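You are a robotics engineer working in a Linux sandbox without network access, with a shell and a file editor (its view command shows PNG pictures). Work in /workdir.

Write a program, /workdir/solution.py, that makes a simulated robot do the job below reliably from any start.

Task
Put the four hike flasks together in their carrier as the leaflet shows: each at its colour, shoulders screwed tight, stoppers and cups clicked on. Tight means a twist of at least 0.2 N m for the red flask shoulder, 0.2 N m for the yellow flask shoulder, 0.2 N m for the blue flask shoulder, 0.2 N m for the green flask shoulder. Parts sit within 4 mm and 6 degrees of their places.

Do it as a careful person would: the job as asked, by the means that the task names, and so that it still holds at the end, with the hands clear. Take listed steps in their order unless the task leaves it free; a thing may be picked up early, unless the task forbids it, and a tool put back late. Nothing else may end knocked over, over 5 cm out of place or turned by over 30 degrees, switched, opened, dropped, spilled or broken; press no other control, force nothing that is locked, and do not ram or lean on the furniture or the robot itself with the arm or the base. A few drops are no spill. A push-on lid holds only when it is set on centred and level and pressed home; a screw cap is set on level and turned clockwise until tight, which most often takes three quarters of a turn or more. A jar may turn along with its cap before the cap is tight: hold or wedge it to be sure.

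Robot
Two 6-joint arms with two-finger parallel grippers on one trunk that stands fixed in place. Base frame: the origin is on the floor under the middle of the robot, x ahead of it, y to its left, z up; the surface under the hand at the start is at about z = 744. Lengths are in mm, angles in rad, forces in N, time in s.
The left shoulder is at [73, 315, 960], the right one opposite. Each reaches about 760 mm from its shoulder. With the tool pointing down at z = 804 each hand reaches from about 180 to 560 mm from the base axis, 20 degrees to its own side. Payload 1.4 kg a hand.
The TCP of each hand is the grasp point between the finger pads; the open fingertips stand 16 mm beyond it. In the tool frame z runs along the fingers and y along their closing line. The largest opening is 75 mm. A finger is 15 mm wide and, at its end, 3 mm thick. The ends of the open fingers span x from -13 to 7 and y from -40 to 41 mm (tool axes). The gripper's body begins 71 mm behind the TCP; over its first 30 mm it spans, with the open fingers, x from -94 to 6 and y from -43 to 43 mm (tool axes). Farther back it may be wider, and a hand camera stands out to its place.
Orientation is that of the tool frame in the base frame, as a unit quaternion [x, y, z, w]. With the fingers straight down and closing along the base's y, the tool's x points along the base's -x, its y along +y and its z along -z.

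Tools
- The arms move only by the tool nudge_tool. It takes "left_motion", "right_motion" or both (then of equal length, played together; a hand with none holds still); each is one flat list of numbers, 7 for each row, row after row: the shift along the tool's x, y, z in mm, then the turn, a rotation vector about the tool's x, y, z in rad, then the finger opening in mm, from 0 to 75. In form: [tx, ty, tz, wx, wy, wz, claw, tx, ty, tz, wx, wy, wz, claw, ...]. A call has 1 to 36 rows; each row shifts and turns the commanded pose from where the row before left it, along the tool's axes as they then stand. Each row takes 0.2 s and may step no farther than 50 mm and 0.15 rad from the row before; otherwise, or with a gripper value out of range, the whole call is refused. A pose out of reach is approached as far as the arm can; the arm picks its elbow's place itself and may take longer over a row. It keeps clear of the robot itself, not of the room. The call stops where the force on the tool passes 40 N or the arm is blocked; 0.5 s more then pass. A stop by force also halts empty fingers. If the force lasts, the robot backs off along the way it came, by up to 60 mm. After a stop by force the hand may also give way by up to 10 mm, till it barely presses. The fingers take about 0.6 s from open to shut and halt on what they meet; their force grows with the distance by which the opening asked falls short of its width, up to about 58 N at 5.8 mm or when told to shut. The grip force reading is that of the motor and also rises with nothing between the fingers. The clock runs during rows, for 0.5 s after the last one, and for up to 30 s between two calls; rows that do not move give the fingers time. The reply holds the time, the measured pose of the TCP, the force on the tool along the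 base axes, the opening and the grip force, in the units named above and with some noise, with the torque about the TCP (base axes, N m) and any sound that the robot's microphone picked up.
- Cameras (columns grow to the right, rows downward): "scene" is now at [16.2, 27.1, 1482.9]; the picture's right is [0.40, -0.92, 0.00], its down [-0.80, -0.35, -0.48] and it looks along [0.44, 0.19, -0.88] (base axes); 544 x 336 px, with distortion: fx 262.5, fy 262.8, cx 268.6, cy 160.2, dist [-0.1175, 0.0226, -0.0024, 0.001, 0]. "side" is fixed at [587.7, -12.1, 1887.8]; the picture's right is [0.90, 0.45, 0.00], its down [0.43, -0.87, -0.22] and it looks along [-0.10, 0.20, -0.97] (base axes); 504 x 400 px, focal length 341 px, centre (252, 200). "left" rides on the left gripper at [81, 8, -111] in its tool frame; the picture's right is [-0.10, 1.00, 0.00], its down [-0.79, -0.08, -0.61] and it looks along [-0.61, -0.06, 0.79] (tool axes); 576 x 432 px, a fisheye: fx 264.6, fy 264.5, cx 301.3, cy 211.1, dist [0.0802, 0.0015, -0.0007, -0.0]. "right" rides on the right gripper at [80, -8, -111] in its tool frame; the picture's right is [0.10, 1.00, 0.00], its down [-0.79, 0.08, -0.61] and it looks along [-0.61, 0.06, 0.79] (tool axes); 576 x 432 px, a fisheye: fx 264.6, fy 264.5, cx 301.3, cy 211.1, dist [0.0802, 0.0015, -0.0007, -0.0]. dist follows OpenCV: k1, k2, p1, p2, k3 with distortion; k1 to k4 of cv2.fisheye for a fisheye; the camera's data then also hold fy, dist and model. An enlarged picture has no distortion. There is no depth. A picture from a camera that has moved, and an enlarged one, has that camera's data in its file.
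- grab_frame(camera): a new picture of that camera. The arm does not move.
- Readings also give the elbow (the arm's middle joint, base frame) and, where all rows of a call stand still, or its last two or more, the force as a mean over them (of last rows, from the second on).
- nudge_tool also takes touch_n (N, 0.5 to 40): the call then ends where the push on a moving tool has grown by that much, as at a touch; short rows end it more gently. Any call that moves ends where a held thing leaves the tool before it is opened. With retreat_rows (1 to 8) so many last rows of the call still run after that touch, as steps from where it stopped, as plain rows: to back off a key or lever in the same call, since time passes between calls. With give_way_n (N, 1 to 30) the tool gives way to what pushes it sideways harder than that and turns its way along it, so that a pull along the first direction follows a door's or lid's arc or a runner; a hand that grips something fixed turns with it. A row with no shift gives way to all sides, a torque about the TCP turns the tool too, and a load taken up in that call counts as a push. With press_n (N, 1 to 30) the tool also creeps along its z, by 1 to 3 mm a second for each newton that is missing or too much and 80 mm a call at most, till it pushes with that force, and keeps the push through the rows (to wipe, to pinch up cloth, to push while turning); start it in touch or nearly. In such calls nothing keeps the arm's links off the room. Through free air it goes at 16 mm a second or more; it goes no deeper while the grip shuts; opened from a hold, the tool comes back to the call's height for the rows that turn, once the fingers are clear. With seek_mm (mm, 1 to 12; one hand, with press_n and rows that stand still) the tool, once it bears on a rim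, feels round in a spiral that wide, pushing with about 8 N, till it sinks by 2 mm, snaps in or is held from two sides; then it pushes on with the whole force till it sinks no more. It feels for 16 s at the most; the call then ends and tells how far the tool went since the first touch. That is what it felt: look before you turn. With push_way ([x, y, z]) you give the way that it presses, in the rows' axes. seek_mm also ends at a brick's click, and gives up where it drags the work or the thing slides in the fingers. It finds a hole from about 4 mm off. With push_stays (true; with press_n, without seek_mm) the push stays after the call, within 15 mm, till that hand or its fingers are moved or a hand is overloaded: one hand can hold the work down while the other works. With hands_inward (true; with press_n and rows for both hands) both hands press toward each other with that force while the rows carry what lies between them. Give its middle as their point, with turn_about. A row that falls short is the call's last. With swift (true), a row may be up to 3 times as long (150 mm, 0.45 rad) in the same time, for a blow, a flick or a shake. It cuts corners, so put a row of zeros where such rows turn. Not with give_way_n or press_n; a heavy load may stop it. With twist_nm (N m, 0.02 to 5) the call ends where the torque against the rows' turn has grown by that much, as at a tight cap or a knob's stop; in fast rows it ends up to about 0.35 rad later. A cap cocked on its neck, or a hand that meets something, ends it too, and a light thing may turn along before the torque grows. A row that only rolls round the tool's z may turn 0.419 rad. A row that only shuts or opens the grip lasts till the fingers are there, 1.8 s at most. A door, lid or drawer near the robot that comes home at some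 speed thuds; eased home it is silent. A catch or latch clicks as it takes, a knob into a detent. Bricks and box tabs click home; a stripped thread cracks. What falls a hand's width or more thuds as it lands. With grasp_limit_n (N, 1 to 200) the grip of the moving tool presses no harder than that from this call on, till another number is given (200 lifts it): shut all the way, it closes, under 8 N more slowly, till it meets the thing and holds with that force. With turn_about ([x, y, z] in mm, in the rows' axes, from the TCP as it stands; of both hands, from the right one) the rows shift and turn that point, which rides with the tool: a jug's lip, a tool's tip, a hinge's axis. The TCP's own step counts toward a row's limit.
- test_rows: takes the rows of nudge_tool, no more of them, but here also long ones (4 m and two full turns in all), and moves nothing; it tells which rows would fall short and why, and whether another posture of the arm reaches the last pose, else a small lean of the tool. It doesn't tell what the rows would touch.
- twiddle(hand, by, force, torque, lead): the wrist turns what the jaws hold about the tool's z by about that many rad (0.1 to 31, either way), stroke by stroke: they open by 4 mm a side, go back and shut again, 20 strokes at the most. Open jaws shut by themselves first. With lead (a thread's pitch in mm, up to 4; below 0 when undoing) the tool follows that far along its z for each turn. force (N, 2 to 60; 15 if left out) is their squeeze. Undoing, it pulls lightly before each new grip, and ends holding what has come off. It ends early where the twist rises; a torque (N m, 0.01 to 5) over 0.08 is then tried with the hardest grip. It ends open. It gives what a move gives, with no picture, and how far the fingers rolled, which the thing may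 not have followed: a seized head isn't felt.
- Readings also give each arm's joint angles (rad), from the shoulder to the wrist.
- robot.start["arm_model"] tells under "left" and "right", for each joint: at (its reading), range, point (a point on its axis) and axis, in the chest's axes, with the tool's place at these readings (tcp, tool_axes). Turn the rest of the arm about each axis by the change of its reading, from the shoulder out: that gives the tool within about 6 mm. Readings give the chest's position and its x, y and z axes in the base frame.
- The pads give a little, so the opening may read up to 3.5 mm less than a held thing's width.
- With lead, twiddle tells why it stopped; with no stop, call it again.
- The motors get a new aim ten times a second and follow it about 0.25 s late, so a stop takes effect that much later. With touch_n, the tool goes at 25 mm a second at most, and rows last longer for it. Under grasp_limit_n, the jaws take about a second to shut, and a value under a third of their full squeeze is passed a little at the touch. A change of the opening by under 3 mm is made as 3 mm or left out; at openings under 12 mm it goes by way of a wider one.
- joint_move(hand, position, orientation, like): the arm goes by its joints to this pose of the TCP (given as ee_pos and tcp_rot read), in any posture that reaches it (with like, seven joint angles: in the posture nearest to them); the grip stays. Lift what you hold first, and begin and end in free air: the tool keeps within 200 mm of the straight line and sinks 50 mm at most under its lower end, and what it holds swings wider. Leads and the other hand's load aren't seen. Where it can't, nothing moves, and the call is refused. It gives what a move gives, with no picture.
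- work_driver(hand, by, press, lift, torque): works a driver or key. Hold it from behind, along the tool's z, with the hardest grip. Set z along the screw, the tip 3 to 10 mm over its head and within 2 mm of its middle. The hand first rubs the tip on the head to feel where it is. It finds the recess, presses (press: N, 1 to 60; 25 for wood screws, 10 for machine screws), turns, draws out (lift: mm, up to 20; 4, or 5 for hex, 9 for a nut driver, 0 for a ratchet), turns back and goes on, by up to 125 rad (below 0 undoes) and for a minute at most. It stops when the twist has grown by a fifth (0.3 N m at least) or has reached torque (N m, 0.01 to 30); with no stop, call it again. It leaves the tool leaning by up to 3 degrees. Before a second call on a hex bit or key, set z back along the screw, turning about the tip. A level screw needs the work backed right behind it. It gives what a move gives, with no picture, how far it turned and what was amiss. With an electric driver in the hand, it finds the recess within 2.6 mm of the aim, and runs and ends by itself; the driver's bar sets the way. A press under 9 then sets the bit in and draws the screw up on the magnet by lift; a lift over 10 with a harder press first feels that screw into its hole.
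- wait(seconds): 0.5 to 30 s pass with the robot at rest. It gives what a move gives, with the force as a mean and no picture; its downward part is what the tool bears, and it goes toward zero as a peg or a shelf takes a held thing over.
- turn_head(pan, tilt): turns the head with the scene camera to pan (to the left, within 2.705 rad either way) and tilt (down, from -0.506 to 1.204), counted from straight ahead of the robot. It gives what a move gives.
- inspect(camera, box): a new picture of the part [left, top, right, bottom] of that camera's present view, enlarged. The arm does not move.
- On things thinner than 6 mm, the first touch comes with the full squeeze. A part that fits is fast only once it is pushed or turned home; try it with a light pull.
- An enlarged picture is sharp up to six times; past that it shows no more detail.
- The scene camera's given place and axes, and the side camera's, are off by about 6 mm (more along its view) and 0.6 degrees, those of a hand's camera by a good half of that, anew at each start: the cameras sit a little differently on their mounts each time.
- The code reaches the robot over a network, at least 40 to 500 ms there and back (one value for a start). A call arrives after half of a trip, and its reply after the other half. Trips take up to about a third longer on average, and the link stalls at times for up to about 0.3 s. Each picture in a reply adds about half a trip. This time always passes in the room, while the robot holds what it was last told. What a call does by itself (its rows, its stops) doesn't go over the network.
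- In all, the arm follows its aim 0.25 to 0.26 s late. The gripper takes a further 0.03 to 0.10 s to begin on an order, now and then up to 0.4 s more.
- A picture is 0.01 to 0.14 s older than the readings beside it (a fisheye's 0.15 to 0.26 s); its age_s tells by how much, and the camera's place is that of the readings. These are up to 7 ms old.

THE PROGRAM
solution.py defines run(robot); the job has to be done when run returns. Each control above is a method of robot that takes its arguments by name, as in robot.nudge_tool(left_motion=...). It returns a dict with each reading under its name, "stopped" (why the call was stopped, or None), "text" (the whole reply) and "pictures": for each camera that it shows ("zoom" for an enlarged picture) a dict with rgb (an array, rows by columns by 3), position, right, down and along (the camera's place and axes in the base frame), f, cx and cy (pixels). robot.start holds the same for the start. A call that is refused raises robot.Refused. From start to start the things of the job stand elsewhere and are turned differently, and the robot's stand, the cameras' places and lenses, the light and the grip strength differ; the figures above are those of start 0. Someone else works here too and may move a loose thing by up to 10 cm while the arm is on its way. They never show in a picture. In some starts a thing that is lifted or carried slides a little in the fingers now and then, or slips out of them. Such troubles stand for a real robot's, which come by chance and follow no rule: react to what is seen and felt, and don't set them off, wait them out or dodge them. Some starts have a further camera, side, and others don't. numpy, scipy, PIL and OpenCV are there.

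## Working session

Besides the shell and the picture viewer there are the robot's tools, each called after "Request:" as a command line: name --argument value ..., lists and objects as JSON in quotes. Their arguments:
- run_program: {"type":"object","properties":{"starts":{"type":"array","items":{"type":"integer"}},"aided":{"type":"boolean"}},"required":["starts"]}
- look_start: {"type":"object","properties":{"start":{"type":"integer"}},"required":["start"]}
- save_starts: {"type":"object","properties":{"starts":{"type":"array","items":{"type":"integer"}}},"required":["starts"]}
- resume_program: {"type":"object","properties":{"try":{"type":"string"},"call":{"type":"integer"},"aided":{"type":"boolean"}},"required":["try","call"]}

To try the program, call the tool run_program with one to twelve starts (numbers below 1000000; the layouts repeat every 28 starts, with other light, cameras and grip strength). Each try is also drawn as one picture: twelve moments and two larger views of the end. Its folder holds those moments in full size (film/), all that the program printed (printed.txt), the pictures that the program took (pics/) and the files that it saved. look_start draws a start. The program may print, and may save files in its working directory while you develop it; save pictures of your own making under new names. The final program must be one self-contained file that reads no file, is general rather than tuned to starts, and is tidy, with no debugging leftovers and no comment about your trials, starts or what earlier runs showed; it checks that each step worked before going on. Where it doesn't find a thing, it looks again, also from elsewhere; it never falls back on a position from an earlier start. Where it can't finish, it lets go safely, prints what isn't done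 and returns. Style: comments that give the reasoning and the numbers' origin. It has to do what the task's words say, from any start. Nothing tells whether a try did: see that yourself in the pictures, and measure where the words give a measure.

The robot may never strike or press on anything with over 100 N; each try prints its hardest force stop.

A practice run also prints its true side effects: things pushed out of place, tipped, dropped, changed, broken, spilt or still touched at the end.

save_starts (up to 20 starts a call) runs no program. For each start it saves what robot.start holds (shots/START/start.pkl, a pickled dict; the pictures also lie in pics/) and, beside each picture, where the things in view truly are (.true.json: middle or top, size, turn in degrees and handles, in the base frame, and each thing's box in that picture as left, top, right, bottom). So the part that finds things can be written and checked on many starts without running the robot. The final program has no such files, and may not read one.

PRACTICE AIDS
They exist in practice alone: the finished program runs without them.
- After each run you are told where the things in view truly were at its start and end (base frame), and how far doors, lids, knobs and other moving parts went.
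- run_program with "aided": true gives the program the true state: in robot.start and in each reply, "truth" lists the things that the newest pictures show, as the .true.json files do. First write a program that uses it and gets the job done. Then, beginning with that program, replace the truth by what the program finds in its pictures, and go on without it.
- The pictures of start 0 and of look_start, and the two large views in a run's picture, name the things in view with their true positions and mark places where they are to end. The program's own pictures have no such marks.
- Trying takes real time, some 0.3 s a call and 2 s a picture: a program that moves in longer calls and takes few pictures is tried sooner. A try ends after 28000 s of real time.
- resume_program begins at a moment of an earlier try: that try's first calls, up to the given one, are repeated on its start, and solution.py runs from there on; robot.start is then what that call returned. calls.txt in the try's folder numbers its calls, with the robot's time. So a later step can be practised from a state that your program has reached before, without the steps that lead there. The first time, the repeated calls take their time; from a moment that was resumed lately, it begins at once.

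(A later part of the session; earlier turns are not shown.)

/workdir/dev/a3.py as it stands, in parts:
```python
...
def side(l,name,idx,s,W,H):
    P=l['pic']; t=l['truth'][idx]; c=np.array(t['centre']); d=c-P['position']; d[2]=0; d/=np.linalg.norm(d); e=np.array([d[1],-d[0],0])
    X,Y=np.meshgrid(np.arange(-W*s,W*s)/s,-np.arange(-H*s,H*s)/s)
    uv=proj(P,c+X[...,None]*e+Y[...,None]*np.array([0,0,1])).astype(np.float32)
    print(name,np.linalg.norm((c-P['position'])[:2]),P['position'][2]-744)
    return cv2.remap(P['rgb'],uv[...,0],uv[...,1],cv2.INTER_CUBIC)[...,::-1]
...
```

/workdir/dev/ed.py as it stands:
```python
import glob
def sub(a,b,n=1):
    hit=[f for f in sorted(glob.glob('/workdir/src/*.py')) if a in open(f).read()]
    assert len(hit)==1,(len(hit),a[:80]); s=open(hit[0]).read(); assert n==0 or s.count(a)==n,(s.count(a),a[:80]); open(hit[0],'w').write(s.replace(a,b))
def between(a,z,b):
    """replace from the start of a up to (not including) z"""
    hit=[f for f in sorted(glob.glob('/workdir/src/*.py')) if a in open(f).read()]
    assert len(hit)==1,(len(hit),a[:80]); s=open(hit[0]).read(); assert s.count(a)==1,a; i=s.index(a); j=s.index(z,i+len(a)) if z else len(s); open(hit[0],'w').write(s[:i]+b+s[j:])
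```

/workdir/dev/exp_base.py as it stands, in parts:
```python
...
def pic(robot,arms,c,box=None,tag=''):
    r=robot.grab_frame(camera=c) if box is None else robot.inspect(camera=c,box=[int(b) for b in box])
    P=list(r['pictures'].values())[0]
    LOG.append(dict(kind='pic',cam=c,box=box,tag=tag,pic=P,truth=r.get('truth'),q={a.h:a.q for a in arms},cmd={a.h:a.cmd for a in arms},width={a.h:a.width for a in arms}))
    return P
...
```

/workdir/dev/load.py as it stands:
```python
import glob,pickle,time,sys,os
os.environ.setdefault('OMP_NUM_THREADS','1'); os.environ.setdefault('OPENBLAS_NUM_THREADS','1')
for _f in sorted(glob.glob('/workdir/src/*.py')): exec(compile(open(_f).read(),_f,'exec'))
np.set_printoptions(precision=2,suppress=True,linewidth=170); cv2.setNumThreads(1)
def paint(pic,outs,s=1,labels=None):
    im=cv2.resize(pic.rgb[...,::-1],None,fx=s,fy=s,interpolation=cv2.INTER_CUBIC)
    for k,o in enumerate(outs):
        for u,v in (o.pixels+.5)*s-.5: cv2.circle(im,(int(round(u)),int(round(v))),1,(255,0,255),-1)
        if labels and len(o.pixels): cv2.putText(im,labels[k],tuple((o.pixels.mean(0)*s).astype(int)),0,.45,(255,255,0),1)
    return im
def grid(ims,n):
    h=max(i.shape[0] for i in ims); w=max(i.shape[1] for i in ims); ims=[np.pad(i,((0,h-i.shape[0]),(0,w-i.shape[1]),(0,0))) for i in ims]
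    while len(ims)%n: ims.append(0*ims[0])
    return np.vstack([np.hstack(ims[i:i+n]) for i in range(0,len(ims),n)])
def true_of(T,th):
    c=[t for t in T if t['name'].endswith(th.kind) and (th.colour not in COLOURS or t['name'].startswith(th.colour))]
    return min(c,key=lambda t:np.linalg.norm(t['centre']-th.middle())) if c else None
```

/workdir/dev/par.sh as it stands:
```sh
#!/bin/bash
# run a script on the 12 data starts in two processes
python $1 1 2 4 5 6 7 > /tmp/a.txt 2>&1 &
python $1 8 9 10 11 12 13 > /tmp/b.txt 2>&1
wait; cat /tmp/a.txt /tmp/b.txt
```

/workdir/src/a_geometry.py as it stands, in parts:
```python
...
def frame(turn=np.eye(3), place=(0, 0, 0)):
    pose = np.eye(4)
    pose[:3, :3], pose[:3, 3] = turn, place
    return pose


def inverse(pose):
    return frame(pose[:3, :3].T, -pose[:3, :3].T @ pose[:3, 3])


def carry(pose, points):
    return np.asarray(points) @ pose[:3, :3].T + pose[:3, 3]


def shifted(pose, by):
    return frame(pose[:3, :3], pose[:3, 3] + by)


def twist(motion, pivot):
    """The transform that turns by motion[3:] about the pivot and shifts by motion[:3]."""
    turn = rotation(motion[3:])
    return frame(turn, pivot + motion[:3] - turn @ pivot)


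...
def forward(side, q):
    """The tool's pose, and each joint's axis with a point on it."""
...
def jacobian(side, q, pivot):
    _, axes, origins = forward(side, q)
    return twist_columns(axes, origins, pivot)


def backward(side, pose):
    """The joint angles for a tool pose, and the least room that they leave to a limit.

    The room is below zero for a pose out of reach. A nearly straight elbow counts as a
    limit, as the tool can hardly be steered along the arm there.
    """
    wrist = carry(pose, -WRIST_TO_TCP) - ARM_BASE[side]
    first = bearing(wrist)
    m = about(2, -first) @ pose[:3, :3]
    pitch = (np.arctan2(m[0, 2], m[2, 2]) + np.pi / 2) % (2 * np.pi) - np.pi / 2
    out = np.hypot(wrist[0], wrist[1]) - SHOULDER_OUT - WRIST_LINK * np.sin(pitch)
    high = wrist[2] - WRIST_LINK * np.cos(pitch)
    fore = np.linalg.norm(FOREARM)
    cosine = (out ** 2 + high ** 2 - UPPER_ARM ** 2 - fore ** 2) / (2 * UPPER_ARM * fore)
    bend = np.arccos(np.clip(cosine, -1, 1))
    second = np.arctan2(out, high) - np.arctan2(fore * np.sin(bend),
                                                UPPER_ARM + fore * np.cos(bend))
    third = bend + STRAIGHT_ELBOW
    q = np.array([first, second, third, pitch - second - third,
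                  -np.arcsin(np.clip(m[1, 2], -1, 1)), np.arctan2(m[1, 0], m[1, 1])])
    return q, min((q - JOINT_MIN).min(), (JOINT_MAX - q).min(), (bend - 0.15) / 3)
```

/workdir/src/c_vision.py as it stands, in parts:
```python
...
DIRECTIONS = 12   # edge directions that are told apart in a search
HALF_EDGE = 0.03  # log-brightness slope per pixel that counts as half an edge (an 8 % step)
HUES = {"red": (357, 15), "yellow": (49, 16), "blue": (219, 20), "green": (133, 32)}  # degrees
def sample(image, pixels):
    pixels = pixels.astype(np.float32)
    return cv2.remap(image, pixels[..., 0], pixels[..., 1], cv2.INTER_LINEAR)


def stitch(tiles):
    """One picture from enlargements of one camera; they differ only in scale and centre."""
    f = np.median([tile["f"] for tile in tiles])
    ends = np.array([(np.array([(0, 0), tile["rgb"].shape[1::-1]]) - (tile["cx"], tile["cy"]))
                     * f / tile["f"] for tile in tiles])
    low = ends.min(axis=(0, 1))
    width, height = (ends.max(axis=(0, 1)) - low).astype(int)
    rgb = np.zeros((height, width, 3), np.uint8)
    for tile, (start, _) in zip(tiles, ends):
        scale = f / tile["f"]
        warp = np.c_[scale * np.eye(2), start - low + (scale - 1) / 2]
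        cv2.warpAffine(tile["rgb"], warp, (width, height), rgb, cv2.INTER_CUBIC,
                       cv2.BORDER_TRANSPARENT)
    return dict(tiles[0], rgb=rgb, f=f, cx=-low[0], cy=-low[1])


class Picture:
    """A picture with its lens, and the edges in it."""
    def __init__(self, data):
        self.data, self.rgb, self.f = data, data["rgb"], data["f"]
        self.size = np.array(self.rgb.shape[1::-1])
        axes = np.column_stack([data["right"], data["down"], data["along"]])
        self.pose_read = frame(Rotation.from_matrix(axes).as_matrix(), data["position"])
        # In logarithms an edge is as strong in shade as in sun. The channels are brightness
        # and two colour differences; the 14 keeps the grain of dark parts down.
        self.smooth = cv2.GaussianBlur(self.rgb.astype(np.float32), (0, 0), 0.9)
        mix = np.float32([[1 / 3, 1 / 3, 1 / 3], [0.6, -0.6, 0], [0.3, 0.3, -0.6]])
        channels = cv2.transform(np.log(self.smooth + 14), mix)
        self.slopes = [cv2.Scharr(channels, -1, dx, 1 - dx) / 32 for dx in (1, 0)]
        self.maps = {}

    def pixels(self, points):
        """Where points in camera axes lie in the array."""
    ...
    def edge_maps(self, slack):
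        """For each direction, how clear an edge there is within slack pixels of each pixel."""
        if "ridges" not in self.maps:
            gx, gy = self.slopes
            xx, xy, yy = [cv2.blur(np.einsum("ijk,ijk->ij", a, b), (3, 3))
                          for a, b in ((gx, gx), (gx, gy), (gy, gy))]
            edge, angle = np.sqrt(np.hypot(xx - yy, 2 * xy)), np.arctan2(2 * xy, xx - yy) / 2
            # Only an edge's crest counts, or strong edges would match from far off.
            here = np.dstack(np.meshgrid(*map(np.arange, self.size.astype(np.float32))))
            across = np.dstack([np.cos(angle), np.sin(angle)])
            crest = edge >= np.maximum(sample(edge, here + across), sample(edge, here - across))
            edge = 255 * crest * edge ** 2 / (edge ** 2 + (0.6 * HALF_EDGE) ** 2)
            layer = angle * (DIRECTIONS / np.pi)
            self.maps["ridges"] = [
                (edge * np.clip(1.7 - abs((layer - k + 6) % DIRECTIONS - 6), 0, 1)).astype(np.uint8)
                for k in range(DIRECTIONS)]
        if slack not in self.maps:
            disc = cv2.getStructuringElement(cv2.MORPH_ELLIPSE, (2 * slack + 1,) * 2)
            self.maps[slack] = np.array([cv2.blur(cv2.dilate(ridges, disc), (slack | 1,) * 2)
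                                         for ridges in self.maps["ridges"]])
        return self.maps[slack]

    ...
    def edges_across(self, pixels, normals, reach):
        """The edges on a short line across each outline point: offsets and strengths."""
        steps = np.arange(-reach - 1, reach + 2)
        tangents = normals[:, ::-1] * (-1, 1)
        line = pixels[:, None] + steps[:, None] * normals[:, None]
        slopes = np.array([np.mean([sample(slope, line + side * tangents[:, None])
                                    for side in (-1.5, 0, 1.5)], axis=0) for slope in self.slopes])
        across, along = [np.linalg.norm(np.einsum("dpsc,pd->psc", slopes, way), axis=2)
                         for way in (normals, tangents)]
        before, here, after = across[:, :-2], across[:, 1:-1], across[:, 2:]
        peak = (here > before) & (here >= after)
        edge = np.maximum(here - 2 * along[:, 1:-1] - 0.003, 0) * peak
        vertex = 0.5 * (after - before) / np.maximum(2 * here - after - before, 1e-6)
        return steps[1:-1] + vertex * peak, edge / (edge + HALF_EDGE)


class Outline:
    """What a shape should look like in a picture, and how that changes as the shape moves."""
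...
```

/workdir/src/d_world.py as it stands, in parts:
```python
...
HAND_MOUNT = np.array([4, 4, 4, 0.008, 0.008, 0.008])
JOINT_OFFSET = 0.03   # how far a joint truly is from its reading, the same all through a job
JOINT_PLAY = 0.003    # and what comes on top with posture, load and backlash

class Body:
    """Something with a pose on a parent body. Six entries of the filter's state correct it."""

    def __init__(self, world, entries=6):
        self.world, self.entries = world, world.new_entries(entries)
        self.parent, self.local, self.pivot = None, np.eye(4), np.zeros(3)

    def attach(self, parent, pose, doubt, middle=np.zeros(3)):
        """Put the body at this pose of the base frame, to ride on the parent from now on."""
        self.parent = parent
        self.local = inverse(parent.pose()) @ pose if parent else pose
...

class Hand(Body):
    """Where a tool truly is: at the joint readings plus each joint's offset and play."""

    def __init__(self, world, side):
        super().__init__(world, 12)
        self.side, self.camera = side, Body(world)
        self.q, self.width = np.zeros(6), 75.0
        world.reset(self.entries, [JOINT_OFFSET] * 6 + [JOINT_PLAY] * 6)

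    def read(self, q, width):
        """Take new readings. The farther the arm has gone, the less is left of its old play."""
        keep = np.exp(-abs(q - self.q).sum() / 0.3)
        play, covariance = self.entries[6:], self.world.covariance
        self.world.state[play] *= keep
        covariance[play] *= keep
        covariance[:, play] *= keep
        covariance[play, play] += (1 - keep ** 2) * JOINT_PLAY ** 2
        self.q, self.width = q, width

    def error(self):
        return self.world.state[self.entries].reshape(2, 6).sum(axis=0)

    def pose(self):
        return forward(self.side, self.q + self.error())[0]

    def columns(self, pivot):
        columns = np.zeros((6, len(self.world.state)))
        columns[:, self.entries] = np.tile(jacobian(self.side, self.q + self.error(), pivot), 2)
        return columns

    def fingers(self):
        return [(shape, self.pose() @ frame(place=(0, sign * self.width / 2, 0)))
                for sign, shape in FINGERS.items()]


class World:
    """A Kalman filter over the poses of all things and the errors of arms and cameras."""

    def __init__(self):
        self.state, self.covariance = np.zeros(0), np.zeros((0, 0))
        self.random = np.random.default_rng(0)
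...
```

```bash
cd /workdir && python - <<'E'
exec(open('dev/ed.py').read())
between('''        # In logarithms an edge is as strong''','''        self.maps = {}''','''        self.smooth = cv2.GaussianBlur(self.rgb.astype(np.float32), (0, 0), 0.9)
        self.slopes = [cv2.Scharr(self.smooth, -1, dx, 1 - dx) / 32 for dx in (1, 0)]
''')
sub('''def stitch(tiles):''','''def contrast(slopes, light):
    """Slopes of brightness and of two colour differences, relative to the light that is there:
    so an edge is as strong in shade as in sun. The 14 keeps the grain of dark parts down."""
    return slopes / (light + 14) @ np.float32([[1 / 3] * 3, [0.6, -0.6, 0], [0.3, 0.3, -0.6]]).T


def stitch(tiles):''')
sub('''            gx, gy = self.slopes
''','''            gx, gy = [contrast(slope, self.smooth) for slope in self.slopes]
''')
between('''        across, along = [np.linalg.norm(np.einsum("dpsc''','''        vertex = ''','''        across, along = [np.einsum("dpsc,pd->psc", slopes, way) for way in (normals, tangents)]
        # The plain slope tells where an edge is; its contrast would peak on the dark side.
        slope = np.linalg.norm(across, axis=2)
        before, here, after = slope[:, :-2], slope[:, 1:-1], slope[:, 2:]
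        peak = (here > before) & (here >= after)
        across, along = np.linalg.norm(contrast([across, along], sample(self.smooth, line)), axis=3)
        edge = np.maximum(across - 2 * along - 0.003, 0)[:, 1:-1] * peak
''')
sub('HALF_EDGE = 0.03  # log-brightness slope per pixel that','HALF_EDGE = 0.03  # the contrast per pixel that')
between('class Hand(Body):','    def fingers(self):','''class Hand(Body):
    """Where a tool truly is: at the joint readings plus each joint's offset and play, and
    shifted as a whole."""

    def __init__(self, world, side):
        super().__init__(world, 15)
        self.side, self.camera = side, Body(world)
        self.q, self.width = np.zeros(6), 75.0
        # In the middle of the work space the readings are right but for some millimetres,
        # so there the shift makes up for what the offsets do.
        root = np.diag([*JOINT_OFFSETS, *JOINT_PLAY, 5, 5, 5])
        middle = np.array([0, 0.3, 1.6, 1.2, 0, 0])
        root[12:, :6] = -jacobian(side, middle, forward(side, middle)[0][:3, 3])[:3] * JOINT_OFFSETS
        world.covariance[np.ix_(self.entries, self.entries)] = root @ root.T

    def read(self, q, width):
        """Take new readings. The farther the arm has gone, the less is left of its old play."""
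        keep = np.exp(-abs(q - self.q).sum() / 0.3)
        play, covariance = self.entries[6:12], self.world.covariance
        self.world.state[play] *= keep
        covariance[play] *= keep
        covariance[:, play] *= keep
        covariance[play, play] += (1 - keep ** 2) * JOINT_PLAY ** 2
        self.q, self.width = q, width

    def error(self):
        return self.world.state[self.entries[:12]].reshape(2, 6).sum(axis=0)

    def shift(self):
        return self.world.state[self.entries[12:]]

    def pose(self):
        return self.pose_at(self.q)

    def pose_at(self, q):
        return shifted(forward(self.side, q + self.error())[0], self.shift())

    def joints_for(self, pose):
        """The readings at which the tool is truly at this pose, and their room to the limits."""
        q, room = backward(self.side, shifted(pose, -self.shift()))
        q = q - self.error()
        return q, min(room, (q - JOINT_MIN).min(), (JOINT_MAX - q).min())

    def columns(self, pivot):
        columns = np.zeros((6, len(self.world.state)))
        joints = jacobian(self.side, self.q + self.error(), pivot - self.shift())
        columns[:, self.entries] = np.hstack([joints, joints, np.eye(6, 3)])
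        return columns

''')
between('JOINT_OFFSET = 0.03','\n\nclass Body','''# How far each joint truly is from its reading: by an offset that stays all through a job,
# and by a play that changes with posture and load. Measured with the hand cameras.
JOINT_OFFSETS = np.array([0.012, 0.012, 0.035, 0.035, 0.03, 0.035])
JOINT_PLAY = np.array([0.002, 0.002, 0.003, 0.004, 0.004, 0.005])
''')
sub('''    return q, min((q - JOINT_MIN).min(), (JOINT_MAX - q).min(), (bend - 0.15) / 3)''','''    return q, (bend - 0.15) / 3''')
between('''    """The joint angles for a tool pose, and the least room''','''    wrist = carry(pose, -WRIST''','''    """The joint angles for a tool pose, and the room that the elbow has left: below zero when
    it is nearly straight, as the tool can hardly be steered along the arm there."""
''')
E
dev/par.sh dev/t1.py | grep -v 'red h' | cut -c1-200; dev/par.sh dev/t2.py; dev/par.sh dev/t3.py >/dev/null; python dev/t4.py | tail -7
```

```text
start 1 times 11 8 0 table 737.8 732.0 missing []
   ca97 le92 ca93 ca83 ca92 ca87 li84 li87 li83 li77 sh72 sh76 sh79 sh66 st98 st98 st96 st85 cu100 cu98 cu95 cu91 16 [4.04 1.18 0.49]
start 2 times 11 9 0 table 745.7 747.0 missing []
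   ca96 le77 ca94 ca90 ca96 ca95 li94 li91 li85 li79 sh84 sh80 sh89 sh74 st96 st95 st92 st93 cu95 cu98 cu97 cu96 16 [5.28 2.51 0.43]
start 4 times 11 8 0 table 738.3 745.0 missing []
   ca97 le89 ca94 ca84 ca90 ca89 li88 li87 li82 li67 sh73 sh82 sh86 sh71 st100 st97 st95 st93 cu96 cu100 cu94 cu92 16 [1.37 0.97 0.43]
start 5 times 10 10 0 table 748.7 739.0 missing []
   ca95 le93 ca92 ca93 ca82 ca97 li74 li64 li68 li69 sh81 sh79 sh85 sh73 st81 st81 st81 st68 cu98 cu93 cu99 cu94 16 [1.74 1.47 0.89]
start 6 times 17 13 0 table 740.1 735.0 missing []
   ca97 le81 ca88 ca83 ca86 ca85 li84 li82 li70 li81 sh70 sh78 sh75 sh61 st92 st92 st89 st91 cu100 cu100 cu92 cu90 16 [1.55 0.85 0.38]
start 7 times 16 12 0 table 736.8 735.0 missing []
   ca93 le93 ca96 ca93 ca92 ca93 li82 li81 li77 li72 sh74 sh83 sh72 sh80 st76 st84 st79 st77 cu100 cu98 cu100 cu74 16 [1.24 1.37 0.67]
start 8 times 11 8 0 table 744.2 746.0 missing []
   ca96 le92 ca95 ca91 ca85 ca86 li81 li78 li82 li59 sh74 sh75 sh82 sh64 st100 st100 st100 st98 cu100 cu100 cu98 cu87 16 [3.42 1.25 0.44]
start 9 times 10 8 0 table 740.4 749.0 missing []
   ca95 le91 ca94 ca95 ca98 ca99 li82 li80 li72 li39 sh80 sh72 sh87 sh71 st96 st93 st85 st81 cu95 cu95 cu92 cu86 16 [2.62 1.37 0.45]
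start 10 times 10 8 0 table 743.4 737.0 missing []
   ca99 le92 ca94 ca89 ca92 ca92 li82 li81 li77 li74 sh73 sh71 sh86 sh74 st98 st96 st96 st93 cu100 cu100 cu95 cu86 16 [2.4  0.61 0.47]
start 11 times 11 10 0 table 745.2 741.0 missing []
   ca92 le84 ca94 ca87 ca91 ca94 li85 li78 li74 li69 sh70 sh81 sh84 sh73 st88 st78 st81 st75 cu100 cu98 cu94 cu91 16 [1.42 1.45 0.45]
start 12 times 17 13 0 table 738.5 741.0 missing []
   ca96 le85 ca92 ca92 ca83 ca94 li86 li81 li78 li83 sh73 sh79 sh80 sh71 st96 st98 st93 st91 cu100 cu98 cu94 cu90 16 [1.65 0.86 0.4 ]
start 13 times 17 13 0 table 739.2 735.0 missing []
   ca92 le87 ca93 ca90 ca96 ca96 li92 li88 li82 li72 sh70 sh80 sh75 sh71 st92 st91 st88 st89 cu100 cu98 cu94 cu95 16 [0.54 0.39 0.36]
1 7s 19/19(4.3) 15/16(4.1) 17/18(5.5) 20/20(3.0) 17/17(2.4) 18/18(3.7) 21/21(4.6) 12/12(4.9) 10/12(4.5) [1.7 1.1 3.2] [1.7 0.9 0.5] sh0.00/0.2 li0.00/0.2 st0.12/1.0 st0.09/0.5
2 7s 15/18(2.8) 10/15(3.9) 15/15(3.9) 19/19(5.3) 18/19(4.6) 19/19(3.2) 20/20(4.0) 10/10(3.3) 11/12(2.4) [0.7 1.4 1.7] [2.8 1.1 0.4] ca0.44/0.6 ca0.00/0.2 li0.50/1.0 ca0.50/1.0 ca0.23/0.9 ca0.00/0.5
4 7s 17/18(3.0) 13/16(2.7) 18/18(5.5) 18/19(2.1) 19/19(2.7) 19/19(3.4) 20/20(3.8) 7/7(2.7) 8/9(2.2) [1.9 5.6 0.8] [1.2 1.  0.4] li0.50/0.9 ca0.14/0.6 ca0.00/0.1 st0.43/0.3 li0.48/0.8 st0.00/0.2
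5 6s 17/19(5.1) 14/14(4.9) 17/17(4.7) 20/20(5.2) 16/17(4.0) 18/18(3.6) 20/20(4.9) 8/8(3.4) 10/11(3.5) [0.  3.3 4.9] [0.9 1.  0.9] ca0.00/0.1 st0.50/0.7 li0.50/0.4 st0.52/1.0
6 7s 20/20(4.4) 16/17(4.9) 18/18(4.9) 19/19(5.7) 16/17(3.3) 20/20(3.6) 19/20(3.7) 8/9(2.8) 12/12(2.1) [1.3 2.2 1.8] [1.2 0.8 0.4] sh0.00/0.2 sh0.49/0.5 li0.58/1.0 li0.63/0.8
7 7s 19/19(5.7) 17/18(5.9) 15/16(4.5) 17/17(5.2) 17/17(4.9) 16/17(5.4) 17/17(3.5) 5/6(3.7) 8/8(1.8) [ 3.5 -0.9  2.7] [0.8 0.9 0.7] ca0.29/0.4 ca0.78/0.9 st0.86/1.0 li0.50/0.4
8 7s 17/18(5.6) 16/16(3.2) 15/15(4.4) 21/21(4.7) 17/17(5.0) 18/18(4.3) 19/19(4.7) 7/8(4.8) 8/9(2.5) [ 1.2  2.5 -1.1] [1.4 1.1 0.4] st0.48/1.0 li0.38/0.7 ca0.00/0.2
9 7s 18/19(4.1) 11/13(5.1) 18/18(4.7) 19/19(4.6) 15/17(2.8) 19/19(3.7) 18/18(4.4) 8/8(4.5) 10/12(3.1) [ 2.7  4.5 -0.6] [1.4 0.7 0.5] ca0.00/0.1 ca0.40/1.0 ca0.00/0.6 sh0.00/0.2 sh0.33/0.6 ca0.00/0.2
10 6s 18/19(5.1) 15/16(4.2) 15/16(3.6) 20/20(4.2) 20/20(3.9) 20/20(3.6) 20/21(3.1) 14/14(2.6) 10/10(5.5) [-0.9  2.   3.4] [1.4 0.7 0.5] ca0.11/0.6 sh0.00/0.2 ca0.71/1.0 li0.47/1.0
11 7s 17/19(3.9) 13/15(2.7) 15/15(4.8) 19/19(3.6) 18/18(2.6) 19/20(3.2) 20/20(2.4) 10/10(5.7) 11/12(3.3) [0.8 1.8 1.3] [0.8 0.8 0.4] ca0.45/0.5 ca0.00/0.2 ca0.67/0.8 ca0.09/1.0 li0.39/0.4 st0.32/0.5
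12 6s 19/19(6.0) 16/17(3.0) 15/15(2.9) 20/20(3.5) 19/19(3.2) 19/20(4.3) 20/20(4.8) 10/10(2.0) 10/10(2.0) [1.4 0.7 0.2] [1.9 0.6 0.4] ca0.43/1.0 ca0.00/0.5
13 6s 20/20(4.3) 13/15(4.9) 18/18(4.1) 18/19(2.6) 14/15(2.4) 19/19(2.9) 18/19(3.2) 8/9(3.9) 8/10(2.9) [0.7 1.9 0.9] [0.6 0.6 0.4] ca0.41/0.8 ca0.27/0.6 li0.81/1.0 li0.00/0.3 li0.73/1.0 cu0.36/0.5
[-2.78 -1.95 -1.78] [3.09 6.24 2.62]
carrier 104 [-0.26  0.01 -0.03  0.85] [0.48 0.03 0.04 0.35]
case 334 [ 7.2  -0.03  0.11  1.53] [9.79 0.33 0.51 1.13]
liner 290 [ 2.03 -0.03 -0.09  2.36] [9.28 0.28 0.58 1.15]
shoulder 231 [11.95 -0.03 -0.46  1.66] [12.49  0.35  0.66  0.73]
stopper 178 [-5.61  0.01 -0.04  1.75] [10.88  0.3   0.55  0.81]
cup 140 [3.87 0.07 0.31 1.23] [6.02 0.26 0.39 0.56]
```

View /workdir/pics/c2.png

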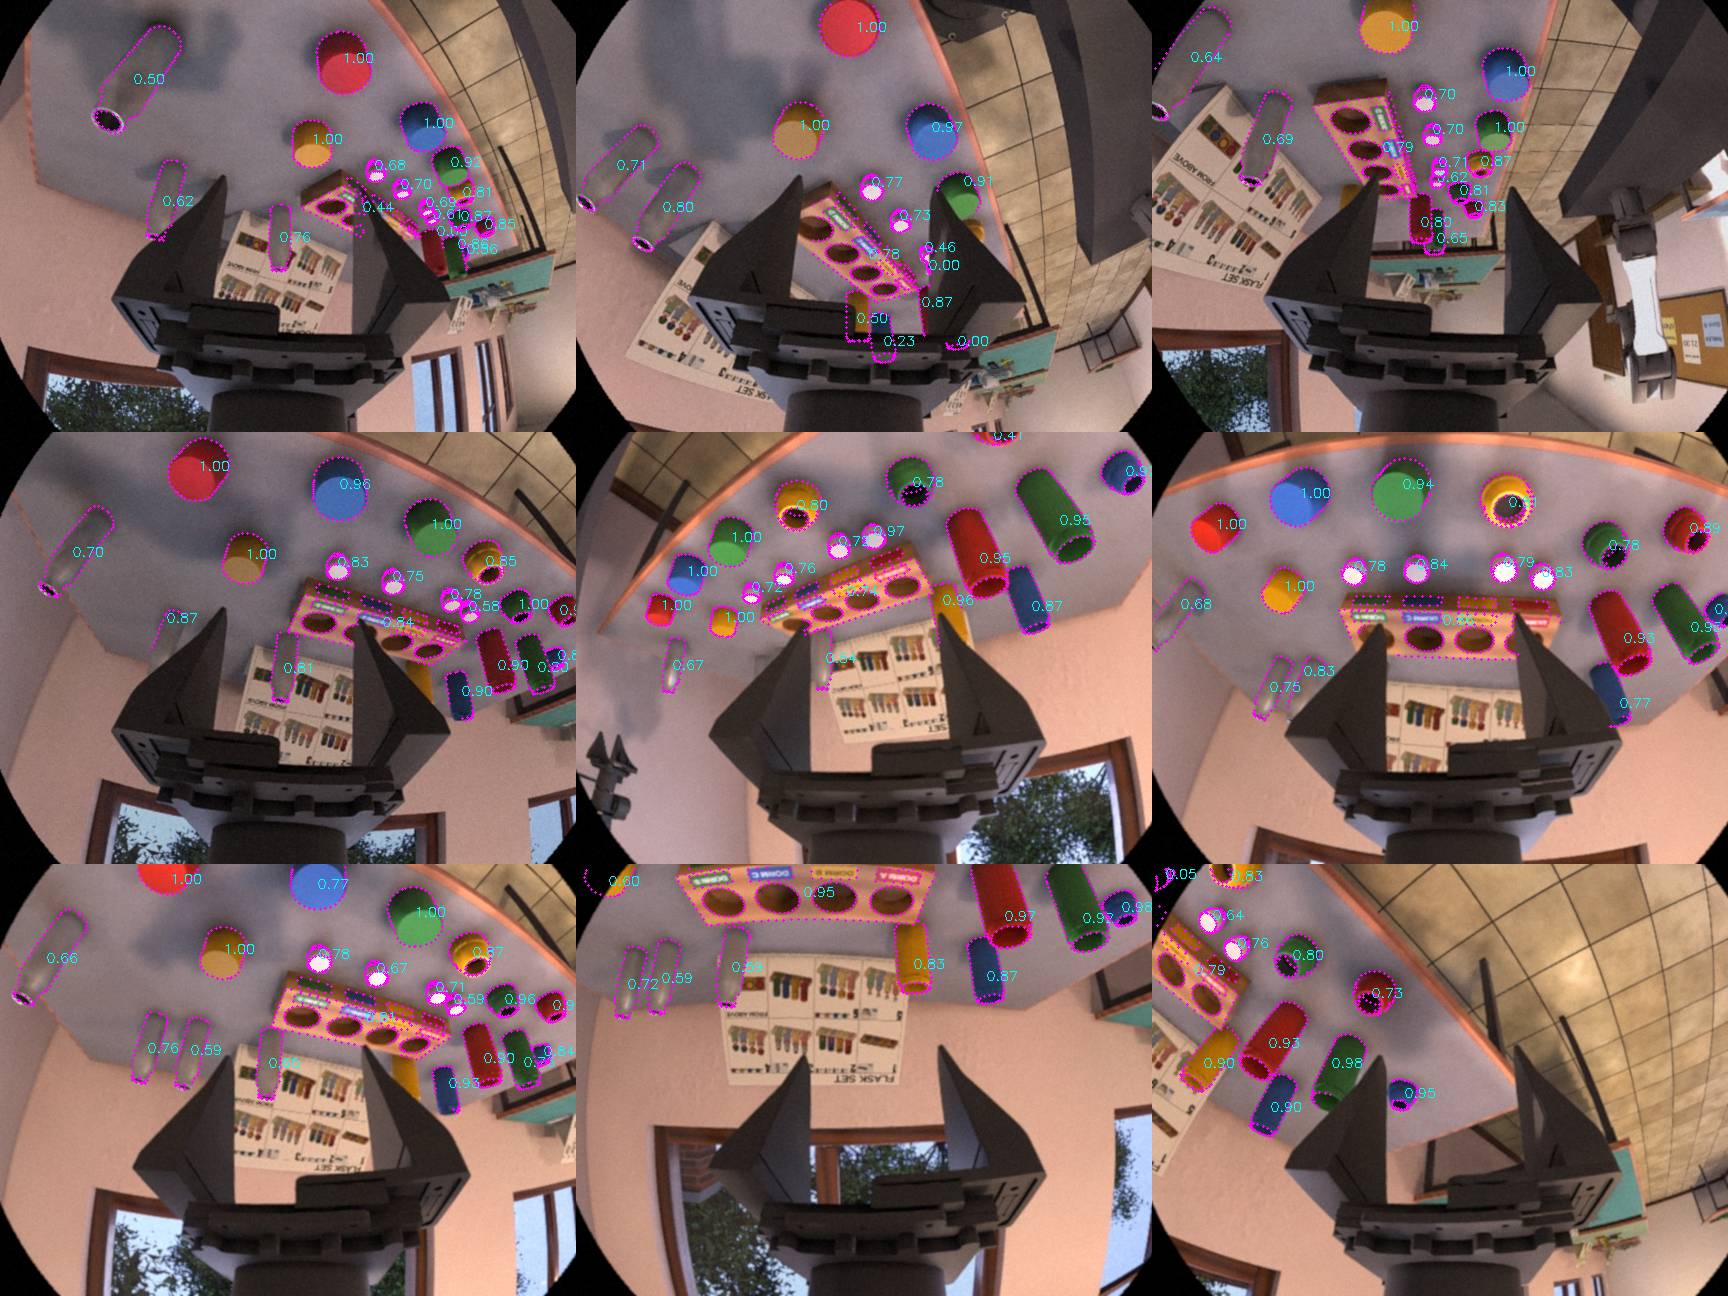

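```bash
cd /workdir && cat > dev/t5.py <<'E'
exec(open('dev/load.py').read())
ims=[]
for s in (1,2,7,9):
    F=pickle.load(open(f'/tmp/f{s}.pkl','rb')); p,M,side,sd=F[7]; pic=Picture(p); print(sd*[1,1,1,1e3,1e3,1e3],F[0][3]*[1,1,1,1e3,1e3,1e3])
    O=[Outline(pic,M,sh,frame(place=(0,sg*37.5,0)),(),2) for sg,sh in FINGERS.items()]
    ims.append(paint(pic,O,2)[320:800,220:1000])
cv2.imwrite('pics/a.png',grid(ims,2))
E
python dev/t5.py
```

```text
[1.18 1.53 2.22 3.42 3.09 7.6 ] [1.55 1.57 2.33 4.44 3.53 7.59]
[1.17 1.45 2.17 3.3  3.07 7.58] [1.64 1.54 2.45 4.47 3.52 7.57]
[1.14 1.46 2.3  3.21 3.1  7.59] [1.54 1.52 2.26 4.3  3.53 7.59]
[1.2  1.52 2.21 3.39 3.12 7.59] [1.58 1.54 2.33 4.44 3.5  7.58]
```

View /workdir/pics/a.png

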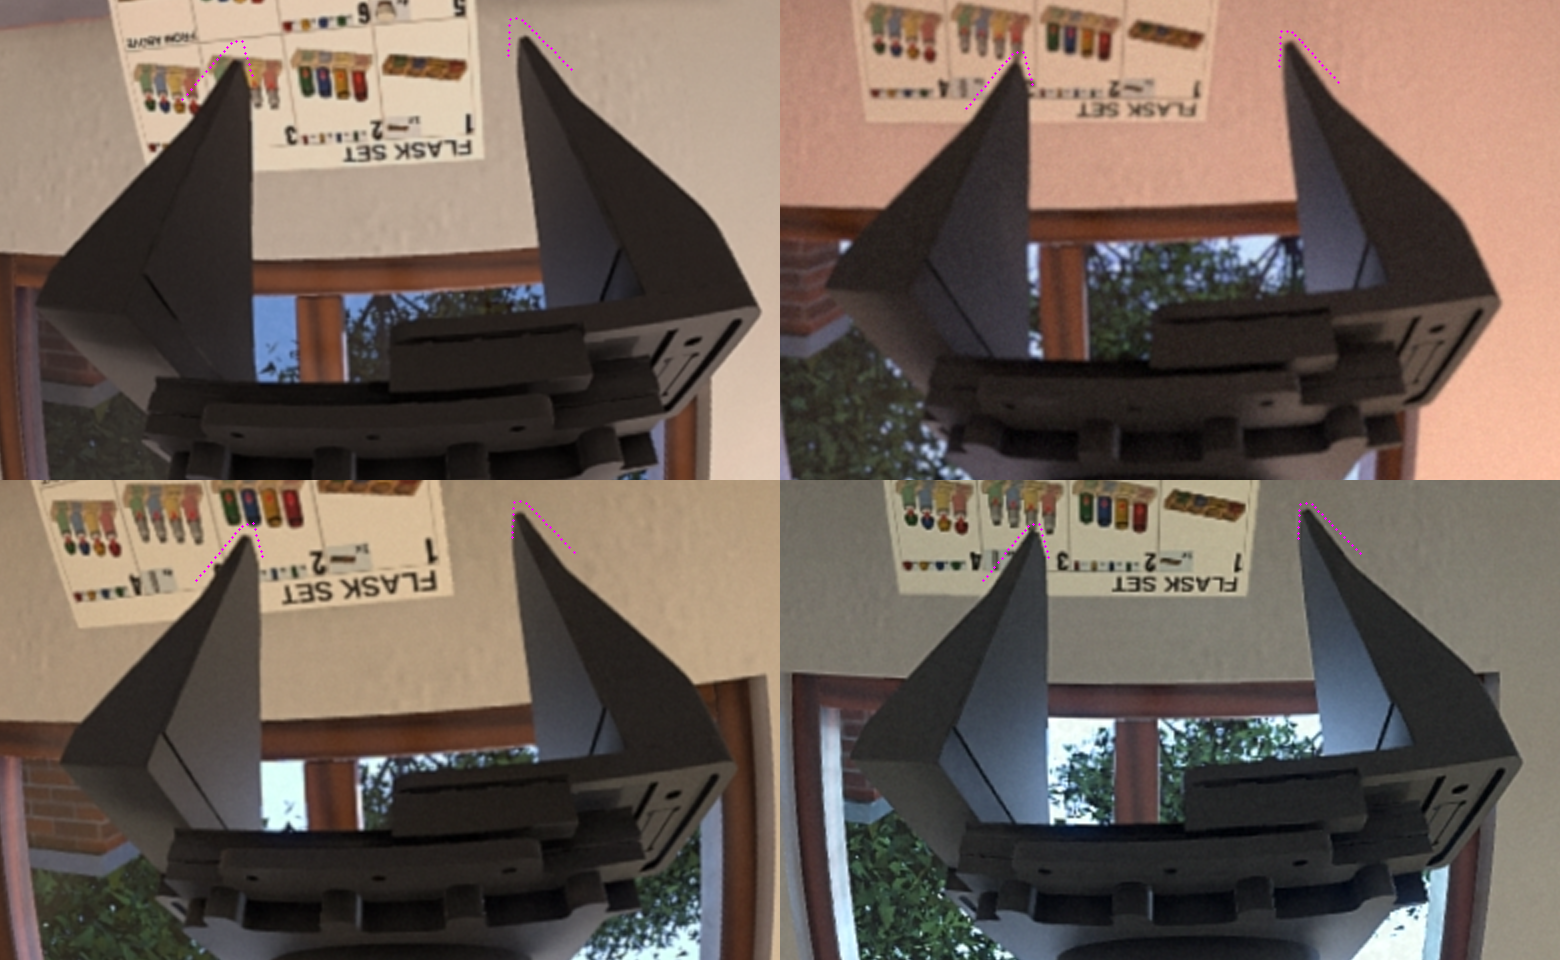

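```bash
cd /workdir && cat > dev/t5.py <<'E'
exec(open('dev/load.py').read())
from scipy.optimize import least_squares
from scipy.ndimage import map_coordinates
C=[]
for s in (1,2,4,5,6,7,8,9,10,11,12,13):
    F=pickle.load(open(f'/tmp/f{s}.pkl','rb'))
    for side in ARM_BASE:
        G=[f for f in F if f[2]==side]; im=np.median([g[0]['rgb'].mean(2) for g in G],0).astype(np.float32)
        lo,hi=cv2.erode(im,np.ones((9,9))),cv2.dilate(im,np.ones((9,9))); th=np.clip((lo+hi)/2,60,100)
        m=(cv2.resize(im-th,None,fx=4,fy=4,interpolation=cv2.INTER_CUBIC)<0).astype(np.uint8)
        sd=(cv2.distanceTransform(1-m,2,5)-cv2.distanceTransform(m,2,5))/4; C.append((Picture(G[2][0]),G[0][1],G[0][3],sd))
def poly(p,sg): return np.array([(p[0],0,-22),(p[1],0,4),(p[2],0,16),(p[2],p[3],16),(6,p[4],-2),(7,p[5],-12),(7,p[6],-40)])*[1,sg,1]+[0,sg*37.5,0]
def pts(p): return np.vstack([a+(b-a)*t for sg in(-1,1) for a,b,n in zip(poly(p,sg),poly(p,sg)[1:],(8,5,4,6,3,8)) for t in (np.arange(n)+.5)/n])
def pix(x,k): pic,M,sig,sd=C[k]; return pic.pixels(carry(inverse(twist(x[7+6*k:13+6*k]*sig,M[:3,3])@M),pts(x)))
def res(x):
    r=[]
    for k,c in enumerate(C):
        u=(pix(x,k)+.5)*4-.5; d=map_coordinates(c[3],u.T[::-1],order=1)/.7; r.append(np.sign(d)*np.sqrt(2*(np.sqrt(1+d*d)-1)))
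    return np.r_[np.ravel(r),x[7:]]
S=np.zeros((68*24+144,151),bool); S[:68*24,:7]=1; S[68*24:,7:]=np.eye(144)
for k in range(24): S[68*k:68*k+68,7+6*k:13+6*k]=1
o=least_squares(res,np.r_[-35,-12,3,2,6,10,20,np.zeros(144)],jac_sparsity=S,diff_step=None,max_nfev=60); x=o.x
print(x[:7],np.abs(o.fun[:-144]).reshape(24,-1).mean(1)*.7); Y=x[7:].reshape(24,6); print(Y.mean(0),Y.std(0)); print(np.median(o.fun[:-144].reshape(24,-1),0).round(1))
class O: pass
ims=[]
for k in (0,3,8,15): a=O(); a.pixels=pix(x,k); ims.append(paint(C[k][0],[a],2)[320:700,220:1000])
cv2.imwrite('pics/a.png',grid(ims,2))
E
python dev/t5.py
```

```text
[-31.15 -14.98   4.61   3.34   5.74   6.26  17.76] [0.45 0.36 0.54 0.54 0.83 0.58 0.41 0.44 0.45 0.47 0.39 0.46 0.41 0.79 0.36 0.41 0.43 0.43 0.43 0.63 0.39 0.48 0.41 0.55]
[ 0.13 -0.06 -0.02  0.06  0.    0.07] [0.69 0.39 0.79 0.2  0.2  0.23]
[ 0.4  0.4  0.3  0.3 -0.1 -0.2  0.5  0.6  0.4 -0.8 -1.3 -1.1  0.8  1.2  0.3 -0.7 -0.7 -0.3 -0.5 -0.2 -0.4  0.2  0.4  0.3 -0.3 -0.7  0.1  0.5  0.5  0.2  0.4  0.2  0.2
  0.2 -0.6 -0.4  0.3  0.3  0.2  0.2  0.4  0.5  0.4 -0.8 -1.3 -1.   0.8  1.3  0.6 -0.5 -0.4 -0.4 -0.1 -0.2  0.3  0.3  0.4  0.3 -0.4 -0.6  0.1  0.5  0.2  0.2 -0.1 -0.1
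 -0.4 -0.4]
```

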